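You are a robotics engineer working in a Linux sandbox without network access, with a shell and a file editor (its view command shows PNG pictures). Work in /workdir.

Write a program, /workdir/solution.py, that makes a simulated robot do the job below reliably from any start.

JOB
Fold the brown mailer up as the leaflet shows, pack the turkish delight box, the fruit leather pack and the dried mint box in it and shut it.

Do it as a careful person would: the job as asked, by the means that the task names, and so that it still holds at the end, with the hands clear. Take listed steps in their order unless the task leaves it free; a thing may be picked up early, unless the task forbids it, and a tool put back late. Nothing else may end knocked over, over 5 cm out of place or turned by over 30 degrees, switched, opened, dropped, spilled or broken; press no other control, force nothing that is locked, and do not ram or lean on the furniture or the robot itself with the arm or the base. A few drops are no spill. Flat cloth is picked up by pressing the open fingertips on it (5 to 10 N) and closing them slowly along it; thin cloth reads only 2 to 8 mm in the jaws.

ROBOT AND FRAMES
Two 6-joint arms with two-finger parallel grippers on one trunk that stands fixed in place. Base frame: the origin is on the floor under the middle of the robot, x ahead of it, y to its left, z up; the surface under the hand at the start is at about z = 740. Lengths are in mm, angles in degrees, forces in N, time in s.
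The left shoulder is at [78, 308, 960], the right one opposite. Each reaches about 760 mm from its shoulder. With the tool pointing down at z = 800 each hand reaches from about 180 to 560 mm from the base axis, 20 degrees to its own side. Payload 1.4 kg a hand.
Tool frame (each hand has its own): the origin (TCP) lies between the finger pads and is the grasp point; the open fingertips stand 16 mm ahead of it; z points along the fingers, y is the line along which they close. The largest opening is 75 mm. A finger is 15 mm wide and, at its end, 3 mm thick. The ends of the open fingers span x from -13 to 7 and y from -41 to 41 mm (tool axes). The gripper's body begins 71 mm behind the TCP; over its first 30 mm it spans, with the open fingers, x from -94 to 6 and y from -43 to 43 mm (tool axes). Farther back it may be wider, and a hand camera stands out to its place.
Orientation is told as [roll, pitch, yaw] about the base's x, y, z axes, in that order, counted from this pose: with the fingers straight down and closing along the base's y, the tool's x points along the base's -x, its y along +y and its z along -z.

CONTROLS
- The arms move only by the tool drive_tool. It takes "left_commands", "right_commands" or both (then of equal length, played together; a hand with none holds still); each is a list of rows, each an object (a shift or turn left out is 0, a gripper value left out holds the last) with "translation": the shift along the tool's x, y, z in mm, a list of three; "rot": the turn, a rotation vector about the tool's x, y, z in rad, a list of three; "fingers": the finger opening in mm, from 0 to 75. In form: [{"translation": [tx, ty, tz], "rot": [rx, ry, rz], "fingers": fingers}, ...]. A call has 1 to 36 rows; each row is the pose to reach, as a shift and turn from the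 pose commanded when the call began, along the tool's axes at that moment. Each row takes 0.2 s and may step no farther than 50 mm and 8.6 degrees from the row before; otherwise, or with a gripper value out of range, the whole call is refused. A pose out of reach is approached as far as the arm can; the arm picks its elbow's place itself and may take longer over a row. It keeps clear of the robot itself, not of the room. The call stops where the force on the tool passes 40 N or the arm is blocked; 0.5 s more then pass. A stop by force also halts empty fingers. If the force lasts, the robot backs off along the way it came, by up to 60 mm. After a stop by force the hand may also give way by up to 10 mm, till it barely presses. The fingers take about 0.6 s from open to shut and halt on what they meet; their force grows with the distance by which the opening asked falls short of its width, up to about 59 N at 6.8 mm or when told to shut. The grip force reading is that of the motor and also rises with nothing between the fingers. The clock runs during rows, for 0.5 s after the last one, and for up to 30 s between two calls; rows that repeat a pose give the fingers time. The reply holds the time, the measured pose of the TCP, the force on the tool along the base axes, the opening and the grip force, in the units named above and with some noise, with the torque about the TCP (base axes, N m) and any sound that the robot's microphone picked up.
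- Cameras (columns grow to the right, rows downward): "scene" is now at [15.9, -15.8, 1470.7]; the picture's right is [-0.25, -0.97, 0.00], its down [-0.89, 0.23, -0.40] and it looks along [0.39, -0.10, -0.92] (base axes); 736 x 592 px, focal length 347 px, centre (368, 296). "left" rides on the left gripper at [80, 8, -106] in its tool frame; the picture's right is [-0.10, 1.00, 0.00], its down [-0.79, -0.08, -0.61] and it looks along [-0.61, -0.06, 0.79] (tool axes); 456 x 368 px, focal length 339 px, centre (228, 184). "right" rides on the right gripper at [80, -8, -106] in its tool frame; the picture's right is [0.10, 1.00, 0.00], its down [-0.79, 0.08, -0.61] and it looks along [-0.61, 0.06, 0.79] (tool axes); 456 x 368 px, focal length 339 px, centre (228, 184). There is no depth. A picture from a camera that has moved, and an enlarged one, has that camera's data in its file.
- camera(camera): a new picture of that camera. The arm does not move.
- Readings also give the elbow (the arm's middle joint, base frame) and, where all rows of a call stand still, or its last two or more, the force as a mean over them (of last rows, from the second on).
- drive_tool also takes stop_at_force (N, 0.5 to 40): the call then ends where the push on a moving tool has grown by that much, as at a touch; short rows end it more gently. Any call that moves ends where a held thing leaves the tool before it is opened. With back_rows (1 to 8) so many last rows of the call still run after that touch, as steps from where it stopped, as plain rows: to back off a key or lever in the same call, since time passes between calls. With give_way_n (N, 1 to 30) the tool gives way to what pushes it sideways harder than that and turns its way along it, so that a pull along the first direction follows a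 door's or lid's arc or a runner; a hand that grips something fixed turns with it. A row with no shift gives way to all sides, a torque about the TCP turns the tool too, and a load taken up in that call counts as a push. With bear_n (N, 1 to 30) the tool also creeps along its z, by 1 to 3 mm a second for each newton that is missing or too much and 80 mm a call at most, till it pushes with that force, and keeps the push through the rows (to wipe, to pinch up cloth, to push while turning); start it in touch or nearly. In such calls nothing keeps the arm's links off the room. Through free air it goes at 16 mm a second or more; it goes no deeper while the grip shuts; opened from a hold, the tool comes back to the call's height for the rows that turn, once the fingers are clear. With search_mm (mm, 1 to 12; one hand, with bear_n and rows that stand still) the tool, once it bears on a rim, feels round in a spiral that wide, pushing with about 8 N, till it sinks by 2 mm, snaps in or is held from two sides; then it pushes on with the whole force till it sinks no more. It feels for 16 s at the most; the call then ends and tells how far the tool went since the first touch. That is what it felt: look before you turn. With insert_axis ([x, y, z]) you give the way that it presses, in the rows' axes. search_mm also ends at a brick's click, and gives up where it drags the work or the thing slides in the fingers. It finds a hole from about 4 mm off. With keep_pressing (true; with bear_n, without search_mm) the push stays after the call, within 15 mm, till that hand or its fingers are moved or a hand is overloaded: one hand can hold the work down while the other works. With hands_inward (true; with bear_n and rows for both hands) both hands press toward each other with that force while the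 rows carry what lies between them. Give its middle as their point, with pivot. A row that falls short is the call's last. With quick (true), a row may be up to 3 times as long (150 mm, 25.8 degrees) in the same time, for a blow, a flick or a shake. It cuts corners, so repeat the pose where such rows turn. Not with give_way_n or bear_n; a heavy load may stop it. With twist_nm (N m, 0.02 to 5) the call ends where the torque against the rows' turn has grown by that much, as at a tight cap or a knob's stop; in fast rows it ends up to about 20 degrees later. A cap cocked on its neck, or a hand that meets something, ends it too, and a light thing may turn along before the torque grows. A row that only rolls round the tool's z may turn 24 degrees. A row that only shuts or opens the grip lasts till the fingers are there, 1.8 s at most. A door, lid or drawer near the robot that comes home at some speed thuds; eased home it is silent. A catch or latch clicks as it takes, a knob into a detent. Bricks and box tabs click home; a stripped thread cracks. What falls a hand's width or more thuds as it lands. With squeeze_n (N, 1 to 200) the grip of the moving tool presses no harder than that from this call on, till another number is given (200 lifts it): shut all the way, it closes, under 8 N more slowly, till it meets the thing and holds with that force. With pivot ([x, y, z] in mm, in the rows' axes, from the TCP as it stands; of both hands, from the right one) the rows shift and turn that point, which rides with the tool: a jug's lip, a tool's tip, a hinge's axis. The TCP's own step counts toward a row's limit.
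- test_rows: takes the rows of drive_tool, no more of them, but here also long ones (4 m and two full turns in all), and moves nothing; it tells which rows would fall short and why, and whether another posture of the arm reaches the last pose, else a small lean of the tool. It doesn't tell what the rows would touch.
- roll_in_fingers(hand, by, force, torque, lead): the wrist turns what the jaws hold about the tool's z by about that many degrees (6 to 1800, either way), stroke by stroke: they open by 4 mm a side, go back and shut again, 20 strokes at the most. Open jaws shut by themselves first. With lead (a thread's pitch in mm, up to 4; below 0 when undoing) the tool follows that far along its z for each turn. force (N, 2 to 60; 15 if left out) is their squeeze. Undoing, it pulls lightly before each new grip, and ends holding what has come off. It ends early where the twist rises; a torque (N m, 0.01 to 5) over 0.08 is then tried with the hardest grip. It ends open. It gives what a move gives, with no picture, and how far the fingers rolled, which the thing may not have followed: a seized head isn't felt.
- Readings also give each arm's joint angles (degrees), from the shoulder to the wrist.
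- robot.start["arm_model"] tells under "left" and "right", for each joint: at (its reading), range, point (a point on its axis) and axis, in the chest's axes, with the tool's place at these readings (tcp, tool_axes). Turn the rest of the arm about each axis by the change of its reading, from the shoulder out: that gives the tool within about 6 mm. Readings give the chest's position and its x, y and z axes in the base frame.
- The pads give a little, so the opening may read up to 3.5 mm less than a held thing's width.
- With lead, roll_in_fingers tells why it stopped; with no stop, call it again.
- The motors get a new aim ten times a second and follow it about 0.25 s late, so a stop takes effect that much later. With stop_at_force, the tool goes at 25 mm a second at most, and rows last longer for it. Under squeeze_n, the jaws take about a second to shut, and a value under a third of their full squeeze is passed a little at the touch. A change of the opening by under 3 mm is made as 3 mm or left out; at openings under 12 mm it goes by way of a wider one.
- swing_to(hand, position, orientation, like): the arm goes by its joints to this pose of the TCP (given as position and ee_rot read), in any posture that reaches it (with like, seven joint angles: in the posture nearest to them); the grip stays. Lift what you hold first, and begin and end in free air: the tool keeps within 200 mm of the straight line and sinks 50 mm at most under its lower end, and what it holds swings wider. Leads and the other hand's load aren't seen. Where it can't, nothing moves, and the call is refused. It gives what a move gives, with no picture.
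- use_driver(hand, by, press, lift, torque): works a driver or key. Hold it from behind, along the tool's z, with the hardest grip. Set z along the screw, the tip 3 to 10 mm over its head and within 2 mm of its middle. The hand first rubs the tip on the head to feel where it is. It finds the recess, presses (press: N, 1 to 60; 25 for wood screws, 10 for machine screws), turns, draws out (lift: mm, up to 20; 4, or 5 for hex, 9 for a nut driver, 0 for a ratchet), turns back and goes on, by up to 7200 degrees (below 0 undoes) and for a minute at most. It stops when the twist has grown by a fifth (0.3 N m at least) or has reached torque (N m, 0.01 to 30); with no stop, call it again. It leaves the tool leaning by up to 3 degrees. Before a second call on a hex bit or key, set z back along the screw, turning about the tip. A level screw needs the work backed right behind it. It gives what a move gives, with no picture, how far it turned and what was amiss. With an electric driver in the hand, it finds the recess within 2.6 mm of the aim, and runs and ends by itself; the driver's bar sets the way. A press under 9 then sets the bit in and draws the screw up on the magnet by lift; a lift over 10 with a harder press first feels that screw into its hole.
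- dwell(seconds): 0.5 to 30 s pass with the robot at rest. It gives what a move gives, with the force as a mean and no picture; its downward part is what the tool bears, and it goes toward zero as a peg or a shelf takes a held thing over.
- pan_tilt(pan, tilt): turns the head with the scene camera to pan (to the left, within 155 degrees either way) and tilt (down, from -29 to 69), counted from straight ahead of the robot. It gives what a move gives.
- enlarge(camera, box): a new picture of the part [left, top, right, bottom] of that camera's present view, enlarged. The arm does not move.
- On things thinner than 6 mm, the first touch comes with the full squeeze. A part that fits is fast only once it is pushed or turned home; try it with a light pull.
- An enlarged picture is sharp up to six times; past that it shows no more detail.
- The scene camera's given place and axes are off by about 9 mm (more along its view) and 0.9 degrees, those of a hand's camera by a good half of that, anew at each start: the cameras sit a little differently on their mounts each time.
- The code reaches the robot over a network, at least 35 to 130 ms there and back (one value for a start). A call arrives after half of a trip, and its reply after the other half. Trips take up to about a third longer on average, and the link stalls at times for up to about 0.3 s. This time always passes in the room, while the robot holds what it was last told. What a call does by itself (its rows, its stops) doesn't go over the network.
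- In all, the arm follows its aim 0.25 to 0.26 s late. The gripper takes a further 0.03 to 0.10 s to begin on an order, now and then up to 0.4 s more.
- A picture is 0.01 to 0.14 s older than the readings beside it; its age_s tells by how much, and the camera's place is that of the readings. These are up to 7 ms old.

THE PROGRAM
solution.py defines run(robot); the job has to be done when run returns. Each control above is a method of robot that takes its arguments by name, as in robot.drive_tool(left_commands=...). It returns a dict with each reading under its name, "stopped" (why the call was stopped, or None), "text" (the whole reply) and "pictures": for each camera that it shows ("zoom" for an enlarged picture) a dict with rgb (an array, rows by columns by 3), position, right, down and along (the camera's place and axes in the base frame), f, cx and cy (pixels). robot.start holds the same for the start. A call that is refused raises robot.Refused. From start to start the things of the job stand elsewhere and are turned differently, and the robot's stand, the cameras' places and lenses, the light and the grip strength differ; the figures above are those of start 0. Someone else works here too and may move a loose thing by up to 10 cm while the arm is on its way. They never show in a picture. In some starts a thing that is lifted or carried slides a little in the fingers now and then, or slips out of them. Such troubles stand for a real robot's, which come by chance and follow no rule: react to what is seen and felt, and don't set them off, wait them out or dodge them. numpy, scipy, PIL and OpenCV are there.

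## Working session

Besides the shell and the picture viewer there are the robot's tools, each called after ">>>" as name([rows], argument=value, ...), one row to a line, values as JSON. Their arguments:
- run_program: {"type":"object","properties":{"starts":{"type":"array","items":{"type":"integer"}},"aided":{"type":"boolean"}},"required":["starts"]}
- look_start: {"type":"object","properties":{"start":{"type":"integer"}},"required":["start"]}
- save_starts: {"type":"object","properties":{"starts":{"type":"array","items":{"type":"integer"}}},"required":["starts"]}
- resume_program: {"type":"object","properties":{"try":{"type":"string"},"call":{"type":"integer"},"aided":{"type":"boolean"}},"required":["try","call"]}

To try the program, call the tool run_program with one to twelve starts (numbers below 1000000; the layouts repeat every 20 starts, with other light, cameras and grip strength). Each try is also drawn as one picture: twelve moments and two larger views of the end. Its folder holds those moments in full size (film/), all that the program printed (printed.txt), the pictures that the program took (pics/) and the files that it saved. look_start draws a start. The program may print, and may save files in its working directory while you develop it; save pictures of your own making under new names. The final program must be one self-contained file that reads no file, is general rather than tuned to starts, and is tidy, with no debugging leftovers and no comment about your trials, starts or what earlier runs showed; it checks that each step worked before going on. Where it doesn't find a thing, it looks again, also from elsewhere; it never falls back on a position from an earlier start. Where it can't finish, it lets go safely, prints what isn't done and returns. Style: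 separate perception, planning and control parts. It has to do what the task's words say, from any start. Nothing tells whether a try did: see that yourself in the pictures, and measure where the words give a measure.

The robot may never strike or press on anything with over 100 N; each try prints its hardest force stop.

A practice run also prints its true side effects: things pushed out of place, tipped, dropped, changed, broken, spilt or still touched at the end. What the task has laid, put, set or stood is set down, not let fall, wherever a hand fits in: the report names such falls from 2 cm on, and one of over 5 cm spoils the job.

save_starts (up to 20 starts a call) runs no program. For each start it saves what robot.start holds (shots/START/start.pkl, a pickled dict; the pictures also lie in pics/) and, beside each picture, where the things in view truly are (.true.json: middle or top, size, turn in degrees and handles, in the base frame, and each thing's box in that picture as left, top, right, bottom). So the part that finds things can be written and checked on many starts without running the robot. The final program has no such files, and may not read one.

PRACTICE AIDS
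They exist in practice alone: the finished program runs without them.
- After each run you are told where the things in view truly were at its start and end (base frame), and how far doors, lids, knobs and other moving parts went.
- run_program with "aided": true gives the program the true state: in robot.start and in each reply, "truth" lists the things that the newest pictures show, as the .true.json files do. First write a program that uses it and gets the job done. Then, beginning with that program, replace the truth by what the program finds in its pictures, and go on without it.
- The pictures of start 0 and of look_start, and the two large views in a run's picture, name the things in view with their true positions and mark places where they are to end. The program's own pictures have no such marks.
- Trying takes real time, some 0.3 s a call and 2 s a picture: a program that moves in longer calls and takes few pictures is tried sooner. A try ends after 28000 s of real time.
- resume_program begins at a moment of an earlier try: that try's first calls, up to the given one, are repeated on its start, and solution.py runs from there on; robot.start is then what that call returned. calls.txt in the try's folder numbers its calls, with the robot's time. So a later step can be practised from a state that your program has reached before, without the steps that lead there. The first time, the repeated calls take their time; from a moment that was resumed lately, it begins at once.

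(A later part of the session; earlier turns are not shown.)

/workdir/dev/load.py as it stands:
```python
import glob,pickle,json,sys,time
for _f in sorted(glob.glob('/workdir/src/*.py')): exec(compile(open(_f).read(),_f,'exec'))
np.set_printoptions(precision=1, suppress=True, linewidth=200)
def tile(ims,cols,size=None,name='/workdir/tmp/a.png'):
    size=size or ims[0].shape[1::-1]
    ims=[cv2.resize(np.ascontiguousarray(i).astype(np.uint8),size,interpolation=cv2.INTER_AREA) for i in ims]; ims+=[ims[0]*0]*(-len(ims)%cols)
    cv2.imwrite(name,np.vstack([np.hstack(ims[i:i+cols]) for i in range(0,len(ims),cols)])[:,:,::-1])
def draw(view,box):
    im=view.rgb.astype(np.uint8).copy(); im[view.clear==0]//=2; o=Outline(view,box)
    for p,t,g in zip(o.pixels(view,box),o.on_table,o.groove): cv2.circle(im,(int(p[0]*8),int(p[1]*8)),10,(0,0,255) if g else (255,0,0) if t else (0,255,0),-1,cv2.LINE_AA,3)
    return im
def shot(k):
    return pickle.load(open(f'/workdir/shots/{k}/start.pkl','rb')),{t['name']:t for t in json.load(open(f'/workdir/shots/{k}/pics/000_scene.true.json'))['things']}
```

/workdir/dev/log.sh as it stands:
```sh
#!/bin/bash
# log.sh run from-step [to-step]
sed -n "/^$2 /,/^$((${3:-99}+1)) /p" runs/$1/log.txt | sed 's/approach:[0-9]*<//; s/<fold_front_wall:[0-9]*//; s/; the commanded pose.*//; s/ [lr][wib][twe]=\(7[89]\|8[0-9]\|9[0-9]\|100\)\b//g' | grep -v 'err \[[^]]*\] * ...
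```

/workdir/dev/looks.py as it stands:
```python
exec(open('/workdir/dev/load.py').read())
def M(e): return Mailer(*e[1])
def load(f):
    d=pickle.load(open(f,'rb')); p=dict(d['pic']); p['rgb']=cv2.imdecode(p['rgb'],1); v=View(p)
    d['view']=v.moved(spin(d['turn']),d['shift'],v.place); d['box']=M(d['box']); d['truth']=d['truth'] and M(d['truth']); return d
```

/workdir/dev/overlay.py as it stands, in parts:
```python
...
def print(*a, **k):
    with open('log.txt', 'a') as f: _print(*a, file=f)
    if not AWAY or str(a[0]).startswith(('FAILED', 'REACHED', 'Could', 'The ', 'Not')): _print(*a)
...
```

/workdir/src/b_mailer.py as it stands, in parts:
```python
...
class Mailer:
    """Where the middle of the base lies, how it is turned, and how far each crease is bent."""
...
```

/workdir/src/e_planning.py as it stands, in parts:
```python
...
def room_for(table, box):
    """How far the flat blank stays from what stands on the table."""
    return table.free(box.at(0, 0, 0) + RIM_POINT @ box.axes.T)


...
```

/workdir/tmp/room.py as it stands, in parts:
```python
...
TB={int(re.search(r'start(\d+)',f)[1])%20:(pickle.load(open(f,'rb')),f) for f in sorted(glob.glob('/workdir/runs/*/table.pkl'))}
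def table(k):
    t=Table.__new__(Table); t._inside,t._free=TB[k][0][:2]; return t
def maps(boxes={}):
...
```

```bash
cd /workdir; for k in 103 104 108 109; do echo == $k; grep places runs/105_start$k/log.txt | cut -c1-80; W=200 dev/log.sh 105_start$k 10 | head -9; done; grep -h 'STOP\|SHORT' runs/105_start10[0125678]/log.txt | grep -v 'left the tool' | cut -c1-150; grep -c BAD runs/105*/log.txt
```

```text
== 103
  places [362. -80. -90.] [320. -40. -92.] [385.   0. -90.] [345.8 333.5  23. ] 
10 lock the right side t=582
  [268] unhold:1396<raise_back_wall:1738 [316.2 -42.3 -92.3] t0 F=89 err [ 0.7 -0.2  0.1] F-0
   SHORT 275 carry:1363<raise_back_wall:1744 left  row 12 (row 12: the arm would meet the robot's body; short by 8.0 mm and 6.0 degrees)
   SHORT 277 carry:1363<raise_back_wall:1744 left  row 1 (row 1: the arm would meet the robot's body; short by 12.0 mm and 2.0 degrees)
   SHORT 279 carry:1363<raise_back_wall:1744 left  row 1 (row 1: the arm would meet the robot's body; short by 15.0 mm and 2.0 degrees)
   SHORT 281 carry:1363<raise_back_wall:1744 left  row 1 (row 1: the arm would meet the robot's body; short by 20.0 mm and 2.0 degrees)
   SHORT 283 carry:1363<raise_back_wall:1744 left  row 1 (row 1: the arm would meet the robot's body; short by 19.0 mm and 2.0 degrees)
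   SHORT 285 carry:1363<raise_back_wall:1744 left  row 1 (row 1: the arm would meet the robot's body; short by 19.0 mm and 2.0 degrees)
Could not lock the right side: left hand out of reach, approached as far as the arm can: row 1 (row 1: the arm would meet the robot's body; short by 19.0 mm and 2.0 degrees).
== 104
  places [362. 150. -90.] [320. -40. -92.] [385.   0. -90.] [341.7 179.9  44. ] 
10 lock the right side t=648
  [288] unhold:1396<raise_back_wall:1738 [310.1 -41.7 -93. ] t0 F=87 err [1.1 0.4 0.5] F-1
   SHORT 304 carry:1363<raise_back_wall:1753 left  row 12 (row 12: the arm would meet the robot's body; short by 5.0 mm and 3.0 degrees)
   SHORT 306 carry:1363<raise_back_wall:1753 left  row 1 (row 1: the arm would meet the robot's body; short by 15.0 mm and 2.0 degrees)
   SHORT 308 carry:1363<raise_back_wall:1753 left  row 1 (row 1: the arm would meet the robot's body; short by 16.0 mm and 2.0 degrees)
   SHORT 310 carry:1363<raise_back_wall:1753 left  row 1 (row 1: the arm would meet the robot's body; short by 17.0 mm and 3.0 degrees)
   SHORT 312 carry:1363<raise_back_wall:1753 left  row 1 (row 1: the arm would meet the robot's body; short by 16.0 mm and 3.0 degrees)
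   SHORT 314 carry:1363<raise_back_wall:1753 left  row 1 (row 1: the arm would meet the robot's body; short by 18.0 mm and 3.0 degrees)
Could not lock the right side: left hand out of reach, approached as far as the arm can: row 1 (row 1: the arm would meet the robot's body; short by 18.0 mm and 3.0 degrees).
== 108
  places [ 390. -100.  -90.] [350.   0. -90.] [385.   0. -90.] [566.8 133.5  37.
10 lock the right side t=624
  [288] unhold:1396<raise_back_wall:1738 [351.9  -1.5 -89.3] t0 F=87 err [-0.1 -0.4  0.2] F-1
  [305] raise_back_wall:1754<lock_side:1784 [352.9  -1.5 -89.3] t0 lid=0 err [-0.4 -0.9  0.6] lid-0
   STOP 315 release:1314<roll_side:1772 stopped in row 2 (right hand): the force on the tool passed its limit at 40 N (the readings are from after the
Could not lock the right side: stopped in row 2 (right hand): the force on the tool passed its limit at 40 N (the readings are from after the stop)
Could not lock the right side: the mailer is not seen clearly.
Could not lock the right side: the mailer is not seen clearly.
Could not lock the right side: the mailer is not seen clearly.
== 109
  places [362. 150. -90.] [320. -40. -92.] [385.   0. -90.] [409.1 113.1  90. ] 
10 lock the right side t=648
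  [304] unhold:1396<raise_back_wall:1738 [305.3 -45.6 -92.4] t0 F=84 err [ 0.8  0.6 -0. ] F-0
   SHORT 320 carry:1363<raise_back_wall:1753 left  row 12 (row 12: the arm would meet the robot's body; short by 6.0 mm and 4.0 degrees)
   SHORT 322 carry:1363<raise_back_wall:1753 left  row 1 (row 1: the arm would meet the robot's body; short by 10.0 mm and 1.0 degrees)
   SHORT 324 carry:1363<raise_back_wall:1753 left  row 1 (row 1: the arm would meet the robot's body; short by 11.0 mm and 2.0 degrees)
   SHORT 326 carry:1363<raise_back_wall:1753 left  row 1 (row 1: the arm would meet the robot's body; short by 12.0 mm and 2.0 degrees)
   SHORT 328 carry:1363<raise_back_wall:1753 left  row 1 (row 1: the arm would meet the robot's body; short by 12.0 mm and 2.0 degrees)
   SHORT 330 carry:1363<raise_back_wall:1753 left  row 1 (row 1: the arm would meet the robot's body; short by 12.0 mm and 2.0 degrees)
Could not lock the right side: left hand out of reach, approached as far as the arm can: row 1 (row 1: the arm would meet the robot's body; short by 12.0 mm and 2.0 degrees).
   SHORT 94 catch_up:310<slide_blank:1580 right  row 2 (row 2: the arm would meet the other arm; short by 6.0 mm and 0.0 degrees)
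   SHORT 96 catch_up:310<slide_blank:1580 right  row 2 (row 2: the arm would meet the other arm; short by 17.0 mm and 3.0 degrees)
   SHORT 98 catch_up:310<slide_blank:1580 right  row 2 (row 2: the arm would meet the other arm; short by 19.0 mm and 4.0 degrees)
   SHORT 100 catch_up:310<slide_blank:1580 right  row 2 (row 2: the arm would meet the other arm; short by 21.0 mm and 4.0 degrees)
   SHORT 102 catch_up:310<slide_blank:1580 right  row 2 (row 2: the arm would meet the other arm; short by 19.0 mm and 4.0 degrees)
   SHORT 104 catch_up:310<slide_blank:1580 right  row 2 (row 2: the arm would meet the other arm; short by 21.0 mm and 4.0 degrees)
   STOP 184 lever_front_wall:1620<fold_front_wall:1670 stopped in row 8 (right hand): the force on the tool passed its limit at 40 N (the readings are
   STOP 364 scoop_in_air:1421<crease_side:1715 stopped in row 3 (right hand): the force on the tool passed its limit at 40 N (the readings are from af
   STOP 421 release:1314<roll_side:1772 stopped in row 2 (left hand): the force on the tool passed its limit at 40 N (the readings are from after the 
   STOP 186 lever_front_wall:1620<fold_front_wall:1670 stopped in row 8 (right hand): the force on the tool passed its limit at 40 N (the readings are
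   STOP 315 release:1314<roll_side:1772 stopped in row 2 (right hand): the force on the tool passed its limit at 40 N (the readings are from after the
runs/105_start100/log.txt:6
runs/105_start101/log.txt:1
runs/105_start102/log.txt:1
runs/105_start103/log.txt:3
runs/105_start104/log.txt:0
runs/105_start105/log.txt:3
runs/105_start106/log.txt:5
runs/105_start107/log.txt:2
runs/105_start108/log.txt:0
runs/105_start109/log.txt:0
```

```bash
cd /workdir; grep -h places runs/105*/log.txt | cut -c1-80; grep -H 'BAD\|UNSEEN' runs/105_start10[012567]/log.txt | sed 's/runs.105_start//; s/.log.txt//; s/ [lr][wib][twe]=\(7[89]\|8[0-9]\|9[0-9]\|100\)\b//g' | cut -c1-160
```

```text
  places [362.  80. -90.] [335.   0. -90.] [385.   0. -90.] [451.5 134.7  23. ] 
  places [ 425. -120.  -90.] [350.   0. -90.] [385.   0. -90.] [640.4   3.5  88.
  places [362. -80. -90.] [350.   0. -90.] [385.   0. -90.] [597.   68.7  96. ] 
  places [362. -80. -90.] [320. -40. -92.] [385.   0. -90.] [345.8 333.5  23. ] 
  places [362. 150. -90.] [320. -40. -92.] [385.   0. -90.] [341.7 179.9  44. ] 
  places [ 425. -120.  -90.] [350.   0. -90.] [385.   0. -90.] [419.2 264.2 171.
  places [ 390. -100.  -90.] [350.   0. -90.] [385.   0. -90.] [542.4  82.  132.
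  places [362.  80. -90.] [350.   0. -90.] [385.   0. -90.] [516.9 272.4  23. ] 
  places [ 390. -100.  -90.] [350.   0. -90.] [385.   0. -90.] [566.8 133.5  37.
  places [362. 150. -90.] [320. -40. -92.] [385.   0. -90.] [409.1 113.1  90. ] 
100:  [468] fold_wing:1832 [381.6  -5.6 -89.5] t0 lid=-1 llw=94? BAD [ 8.4  1.5 -0.6] lid+4 llw+0
100:  [474] unhold:1396<hold:1374 [381.6  -5.6 -89.5] t0 F=85? BAD [ 5.6  1.5 -0.6] F+0
100:  [476] pinch:1349<hold:1375 [381.6  -5.6 -89.5] t0 BAD [ 5.5  1.3 -0.5] 
100:  [507] fold_flap:1839 [382.6  -5.6 -90.5] t1 lid=-0 tuck=6? BAD [ 2.  -0.6 -0.4] lid-15 tuck+0
100:  [520]  [382.6  -5.6 -91.5] t0 lid=-6? tuck=0 BAD [-0.5  0.5  0.1] lid+0 tuck+20
100:  [524] hold:1377<fold_flap:1837 [381.6  -5.6 -90.5] t2 BAD [ 0.5  5.2 -0.5] 
101:  [575] fold_wing:1832 [378.8  -5.9 -90.9] t0 lid=-1 rlw=104? BAD [ 2.   2.1 -2.2] lid+3 rlw+0
102:  [444] fold_wing:1820 [377.5  -5.2 -89.7] t0 lid=1 llw=68 BAD [ 0.9  0.8 -0.5] lid+2 llw+8
105:  [330] lock_side:1800 [345.5   6.9 -88.4] t0 lid=-2? row=90 BAD [ 0.3 -0.7 -0.3] row+10 lid+0
105:  [352]  [347.6   2.9 -89.4] t0 low=-4? liw=1 BAD [ 0.7 -0.9  0.6] low+0 liw+25
105:  [577] fold_flap:1839 [380.7  -4.7 -91.4] t0 lid=-1 tuck=1? BAD [ 1.8 -5.6 -1.6] lid+2 tuck+0
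106:  [191]  [ 430.8 -106.7  -93.7] t0 F=8 BAD [0.2 0.2 0.3] F-9
106:  [334] crease_side:1731 [348.3  -4.1 -90.7] t1 row=49 riw=25 BAD [ 0.8 -0.3  0.8] row-8 riw+15
106:  [524] fold_wing:1832 [384.3  -4.9 -89.7] t0 lid=-1 llw=94? BAD [ 6.7  0.3 -0.3] lid+4 llw+0
106:  [530] unhold:1396<hold:1374 [386.3  -4.9 -89.7] t0 F=86? BAD [ 5.7  0.8 -0.1] F+0
106:  [532] pinch:1349<hold:1375 [386.3  -4.9 -89.7] t0 BAD [5.8 0.  0.3] 
107:  [350] crease_side:1731 [348.9  -2.3 -90.3] t0 low=37? liw=34 BAD [ 4.2 -0.1  0.1] low+0 liw+17
107:  [466] fold_wing:1812 [382.   -8.9 -90.3] t0 lid=-1 rlw=5? BAD [ 6.3 -0.5  0.7] lid+5 rlw+0
```

```bash
cd /workdir; cat tmp/room.py; sed -n 1,50p dev/dry.py
```

```text
exec(open('/workdir/dev/load.py').read())
import re
TB={int(re.search(r'start(\d+)',f)[1])%20:(pickle.load(open(f,'rb')),f) for f in sorted(glob.glob('/workdir/runs/*/table.pkl'))}
def table(k):
    t=Table.__new__(Table); t._inside,t._free=TB[k][0][:2]; return t
def maps(boxes={}):
    ims=[]
    for k in sorted(TB):
        d=TB[k][1][:-9]; f=sorted(glob.glob(d+'pics/*scene.png'))[1]; p=json.load(open(f[:-3]+'json')); p=dict(p.get('camera',p) if isinstance(p.get('camera'),dict) else p); p['rgb']=cv2.imread(f)[:,:,::-1]
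        v=View(p); tb=table(k); im=v.from_above(v.rgb); im[tb._inside<=6]*=vec(.4,.4,.9); im[tb._free<0]*=vec(1,.5,.5); im=cv2.resize(im.astype(np.uint8),None,fx=2,fy=2)
        for b,c in zip(boxes.get(k,[]),((255,0,0),(0,0,255),(0,160,0))):
            for o in footprint(b): cv2.polylines(im,[np.round(2*cells(o)).astype(np.int32)],True,c,1)
        im=np.ascontiguousarray(im[::-1,::-1]); cv2.putText(im,str(k),(4,18),0,.6,(255,255,0),2); ims.append(im)
    return ims
if __name__=='__main__':
  for P in eval(sys.argv[1]):
    b=Mailer(*P); print(P,' '.join(f"{k}:{room_for(table(k),b):.0f}" for k in sorted(TB) if room_for(table(k),b)<40),'| edge',' '.join(f"{k}:{table(k).inside([b.at(u,-125,0) for u in (-70,70)]):.0f}/{table(k).inside([b.at(u,-57,0) for u in (-90,90)]):.0f}" for k in sorted(TB) if table(k).inside([b.at(u,-125,0) for u in (-70,70)])<15))
  tile(maps({k:[Mailer(350,0,-90)] for k in TB}),3)
"""dry run of the job with an ideal world: reach, arm-arm gap, trunk, table and card clearance"""
exec(open('/workdir/dev/load.py').read())
from scipy.spatial import cKDTree
import warnings; warnings.simplefilter('ignore')
_s=open('/workdir/dev/shape.py').read().split('\n',1)[1]
_s=_s.replace("q=inverse(hand,tip,rot)","q=NOM[hand].inverse(tip,rot)").replace("shoulder(hand)","NOM[hand].shoulder"); NOM={h:Linkage(h) for h in HANDS}; exec(_s)
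def _fill(p,d=6):
    o=p.outline; lo,hi=o.min(0),o.max(0); G=np.stack(np.meshgrid(np.arange(lo[0],hi[0],d),np.arange(lo[1],hi[1],d),[0.]),-1).reshape(-1,3); G=list(G[inside(o,G)>0])
    for a,b in zip(o,np.roll(o,-1,0)): G+=list(np.linspace(a,b,int(np.linalg.norm(b-a)/4)+2))
    return np.array(G)
FILL={n:_fill(p) for n,p in PANELS.items()}
class Rob:
    def __init__(s,st): s.start=dict(st)
    def drive_tool(s,**k): return dict(s.start,stopped=None,text='')
    dwell=drive_tool
class Any(float):
    __lt__=__gt__=__le__=__ge__=lambda s,o: True
class FakeArms(Arms):
    job=None; report=None; fine=3; cards=True
    def joints(s,h): return s.linkage[h].solve(s.goal[h]) if hasattr(s,'goal') else s.motors(h)
    def width(s,h):
        f=sys._getframe(1); n=f.f_code.co_name
        if n in('grip','set_down'): return f.f_locals['item'].size[1]-1
        return 9. if n=='lock_side' else max(2,s.goal[h].grip) if hasattr(s,'goal') else 75
    def move(s,paths,step=35,rest=0,**o):
        aims={h:s._aims(h,s._steps(h,p,step)) for h,p in paths.items()}; n=max(len(a) for a in aims.values()); R={}
        def note(k,v,*w):
            if v<R.get(k,(1e9,))[0]: R[k]=(round(v),*w)
        st=[]; f=sys._getframe(1)
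        while f and f.f_code.co_name not in('attempt','dry','<module>'): st.append(f'{f.f_code.co_name}:{f.f_lineno}'); f=f.f_back
        free=st[0].split(':')[0] in('travel','withdraw','park'); box=s.job.box
        if free and box is not None and s.cards and not any('scoop_in' in x for x in st): card={k:box.on(k,FILL[k]) for k in PANELS}
        else: card={}
        for i in sorted(set(list(range(0,n,s.fine))+[n-1])):
            cur={h:(aims[h][min(i,len(aims[h])-1)] if h in aims else (*s.command[h],s.goal[h])) for h in HANDS}
            P={h:parts(h,c[0],c[1],c[2].grip) for h,c in cur.items()}; g=gap(P['left'],P['right'])
            if len(g)>1: note('ARMS',g[0]-(20 if 'fore' in g or 'j4' in g else 0),*g[1:],f'{i}/{n}')
            for h in aims:
                for k,Q in P[h].items():
                    if k!='fore': note('PLATE',np.hypot(np.maximum(Q[:,0]-150,0),np.maximum(abs(Q[:,2]-885)-15,0)).min(),h,k,f'{i}/{n}')
                w=cur[h][2]; q=s.linkage[h].solve(w); tip,rot,_=s.linkage[h].forward(q); note('LEAN',-np.linalg.norm(spin_of(rot.T@w.rot)),h,f'{i}/{n}')
                m=np.minimum(q-JOINT_RANGE[:,0],JOINT_RANGE[:,1]-q); note('JOINT',m.min(),h,int(m.argmin()+1))
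                for k,Q in parts(h,tip,rot,w.grip).items():
                    if k!='fing': note('TABLE',Q[:,2].min()-740,h,k,f'{i}/{n}')
                    if card and k not in('fore','j4'):
                        t=cKDTree(Q)
                        for c,X in card.items(): note('CARD',min(99,t.query(X,distance_upper_bound=30)[0].min()-1.5),h,k,c,f'{i}/{n}')
        s.report.append((st,R))
        super().move(paths,step,rest,**o); s.sounds='click click'
LIMIT=dict(ARMS=22,PLATE=22,TABLE=12,LEAN=-1.5,CARD=5)
```

```bash
cd /workdir; cat > tmp/room2.py <<'EOF'
__name__='x'; exec(open('/workdir/tmp/room.py').read())
for P in [(350,0,-90),(335,0,-90),(335,40,-90),(340,90,-90),(335,0,-80),(335,0,-100),(335,60,-80),(335,-40,-100),(320,-40,-92),(320,0,-90)]:
    b=Mailer(*P); print(P,' '.join(f"{k}:{room_for(table(k),b):.0f}" for k in sorted(TB) if room_for(table(k),b)<30))
K=[k for k in sorted(TB) if room_for(table(k),Mailer(350,0,-90))<30]; TB={k:TB[k] for k in K}
tile(maps({k:[Mailer(335,0,-90)] for k in TB}),3,(528,336))
EOF
python3 tmp/room2.py
```

```text
(350, 0, -90) 0:26 3:-24 4:-24 9:3 12:-24 14:-24 16:19 19:-13
(335, 0, -90) 3:-24 4:-14 9:18 12:-24 14:-14 19:1
(335, 40, -90) 3:-24 4:-14 9:18 12:-24 14:-10 19:2
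(340, 90, -90) 3:-24 4:-19 9:17 12:17 14:-1 19:-3
(335, 0, -80) 3:-24 4:-11 9:15 12:-24 14:-15 19:5
(335, 0, -100) 0:8 3:-24 4:-9 9:16 12:-24 14:-13 16:24 19:6
(335, 60, -80) 3:-24 4:-17 9:17 12:17 14:5 19:-3
(335, -40, -100) 0:-3 3:-23 4:0 9:14 12:-24 14:-22 16:9 19:-2
(320, -40, -92) 0:9 3:-20 4:9 12:-24 14:-6 16:25 19:14
(320, 0, -90) 3:-24 4:1 12:-24 14:1 19:16
```

View /workdir/tmp/a.png

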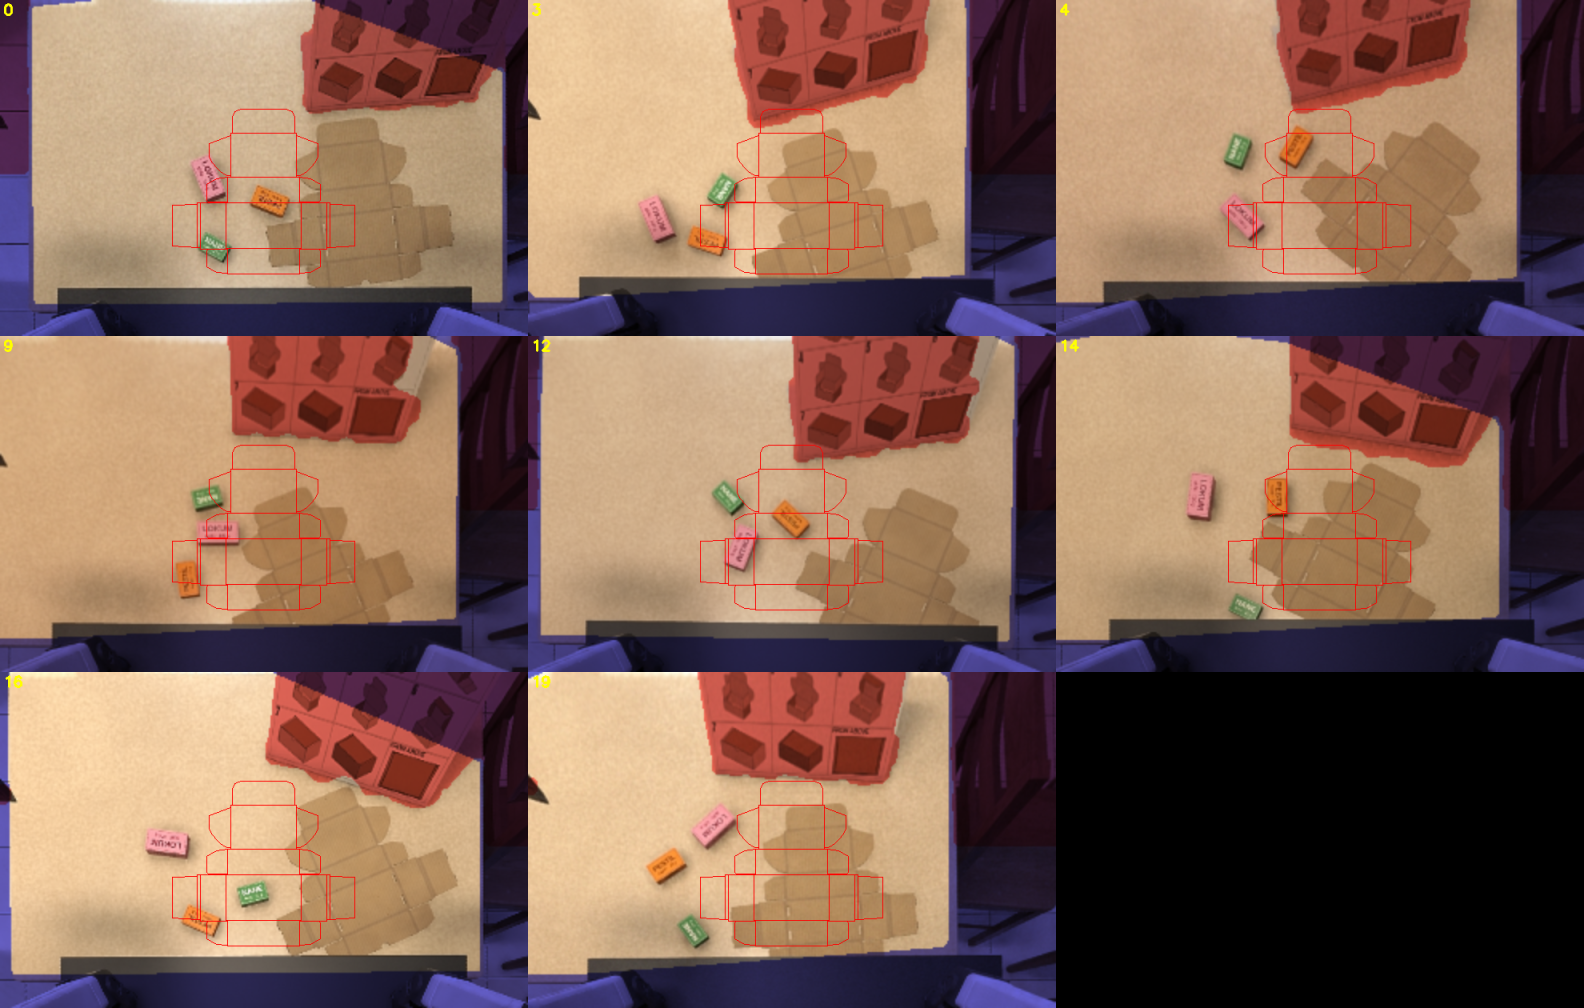

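```bash
cd /workdir; for n in 1620 1421 1839; do sed -n ${n}p solution.py | cut -c1-170; done; cat tmp/ov.py; python3 tmp/ov.py "[('105_start100/look0468',(0,10,90),(170,150)),('105_start100/look0507',(0,10,110),(170,150)),('105_start105/look0577',(0,10,110),(170,150))]"; W=140 dev/log.sh 105_start105 11 11;  W=140 dev/log.sh 105_start101 11 12; W=140 dev/log.sh 105_start100 18 18
```

```text
        self.arms.move({hand: [pressed(0, 50), pressed(24, 50)]}, step=15, rest=4)
            self.arms.move({self.anchor: [rest], hand: [grasp.way(self.box, down=3)]}, step=20)
        box = self.look('lid', 'tuck flap')
exec(open('/workdir/dev/looks.py').read())
ims=[]
for f,at,half in eval(sys.argv[1]):
    d=load('/workdir/runs/'+f+'.pkl'); v=d['view']; F=follow(v,d['box'],d['panels'],20); T=F.bent({n:d['truth'].angle(n) for n in d['fresh'] if n in PANELS})
    c=v.project(F.at(*at)).astype(int); print(f,support(v,F),support(v,T))
    for b in (F,T):
        im=cv2.resize(v.rgb.astype(np.uint8),None,fx=3,fy=3,interpolation=cv2.INTER_CUBIC); o=Outline(v,b); px=o.pixels(v,b); s=o.strength(v,px,1.6,(-2.4,0,2.4))
        for p,x,t in zip(px,s,o.on_table): cv2.circle(im,tuple(np.round(p*3+1).astype(int)),3,(255*float(x<.3),255*float(x>=.3),255*float(t)),-1)
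        ims.append(im[max(0,3*(c[1]-half[1])):3*(c[1]+half[1]),max(0,3*(c[0]-half[0])):3*(c[0]+half[0])])
tile(ims,2,(720,480))
105_start100/look0468 95.6707507101559 47.045524182495065
105_start100/look0507 95.906109808783 94.41338214063126
105_start105/look0577 81.63409934374796 64.04310287798226
11 crease the left side t=789
   STOP 339 scoop_in_air:1418<crease_side:1715 stopped in row 6 (left hand): the held thing left the tool
Could not crease the left side: the left hand has missed the card.
  [352]  [347.6   2.9 -89.4] t0 low=-4? liw=1 BAD [ 0.7 -0.9  0.6] low+0 liw+25
  [371] crease_side:1731 [349.6   4.9 -90.4] t1 low=34? liw=26 err [ 1.4 -2.4 -0.3] low+0 liw+2
12 lock the left side t=893
11 crease the left side t=810
   STOP 364 scoop_in_air:1421<crease_side:1715 stopped in row 3 (right hand): the force on the tool passed its limit at 40 N (the readings a
Could not crease the left side: stopped in row 3 (right hand): the force on the tool passed its limit at 40 N (the readings are from after t
  [376]  [346.8  -2.9 -92.9] t0 low=-3? liw=19 err [ 1.  -0.4  0.4] low+0 liw+5
  [395] crease_side:1731 [351.8  -3.9 -92.9] t1 low=37? liw=28 err [ 2.9 -2.4  0.3] low+0 liw+2
12 lock the left side t=911
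  [411] lock_side:1792 [349.8  -5.9 -92.9] t1 low=52? err [1.6 0.1 0.3] low+0
   STOP 421 release:1314<roll_side:1772 stopped in row 2 (left hand): the force on the tool passed its limit at 40 N (the readings are from 
Could not lock the left side: stopped in row 2 (left hand): the force on the tool passed its limit at 40 N (the readings are from after the 
  [430]  [349.8  -5.9 -91.9] t0 low=50 liw=70 err [ 0.5 -0.6 -0.4] low+0 liw+7
    442 heard: click, click
  [448] lock_side:1800 [351.8  -6.9 -92.9] t0 lid=-1 low=96? err [ 1.1 -0.8  0.5] low+0 lid+1
13 pack the turkish delight box t=1046
18 fold the tuck flap t=1137
  [507] fold_flap:1839 [382.6  -5.6 -90.5] t1 lid=-0 tuck=6? BAD [ 2.  -0.6 -0.4] lid-15 tuck+0
Could not fold the tuck flap: the right hand has missed the card.
  [520]  [382.6  -5.6 -91.5] t0 lid=-6? tuck=0 BAD [-0.5  0.5  0.1] lid+0 tuck+20
  [524] hold:1377<fold_flap:1837 [381.6  -5.6 -90.5] t2 BAD [ 0.5  5.2 -0.5] 
  [528] fold_flap:1839 [381.6  -5.6 -90.5] t2 lid=-0 tuck=-0? err [ 0.3  2.4 -0.4] lid+4 tuck+0
  [542] fold_flap:1853 [381.6  -5.6 -90.5] t1 lid=0 tuck=59? err [ 0.7  0.4 -0.4] lid+4 tuck+0
19 shut the lid t=1226
```

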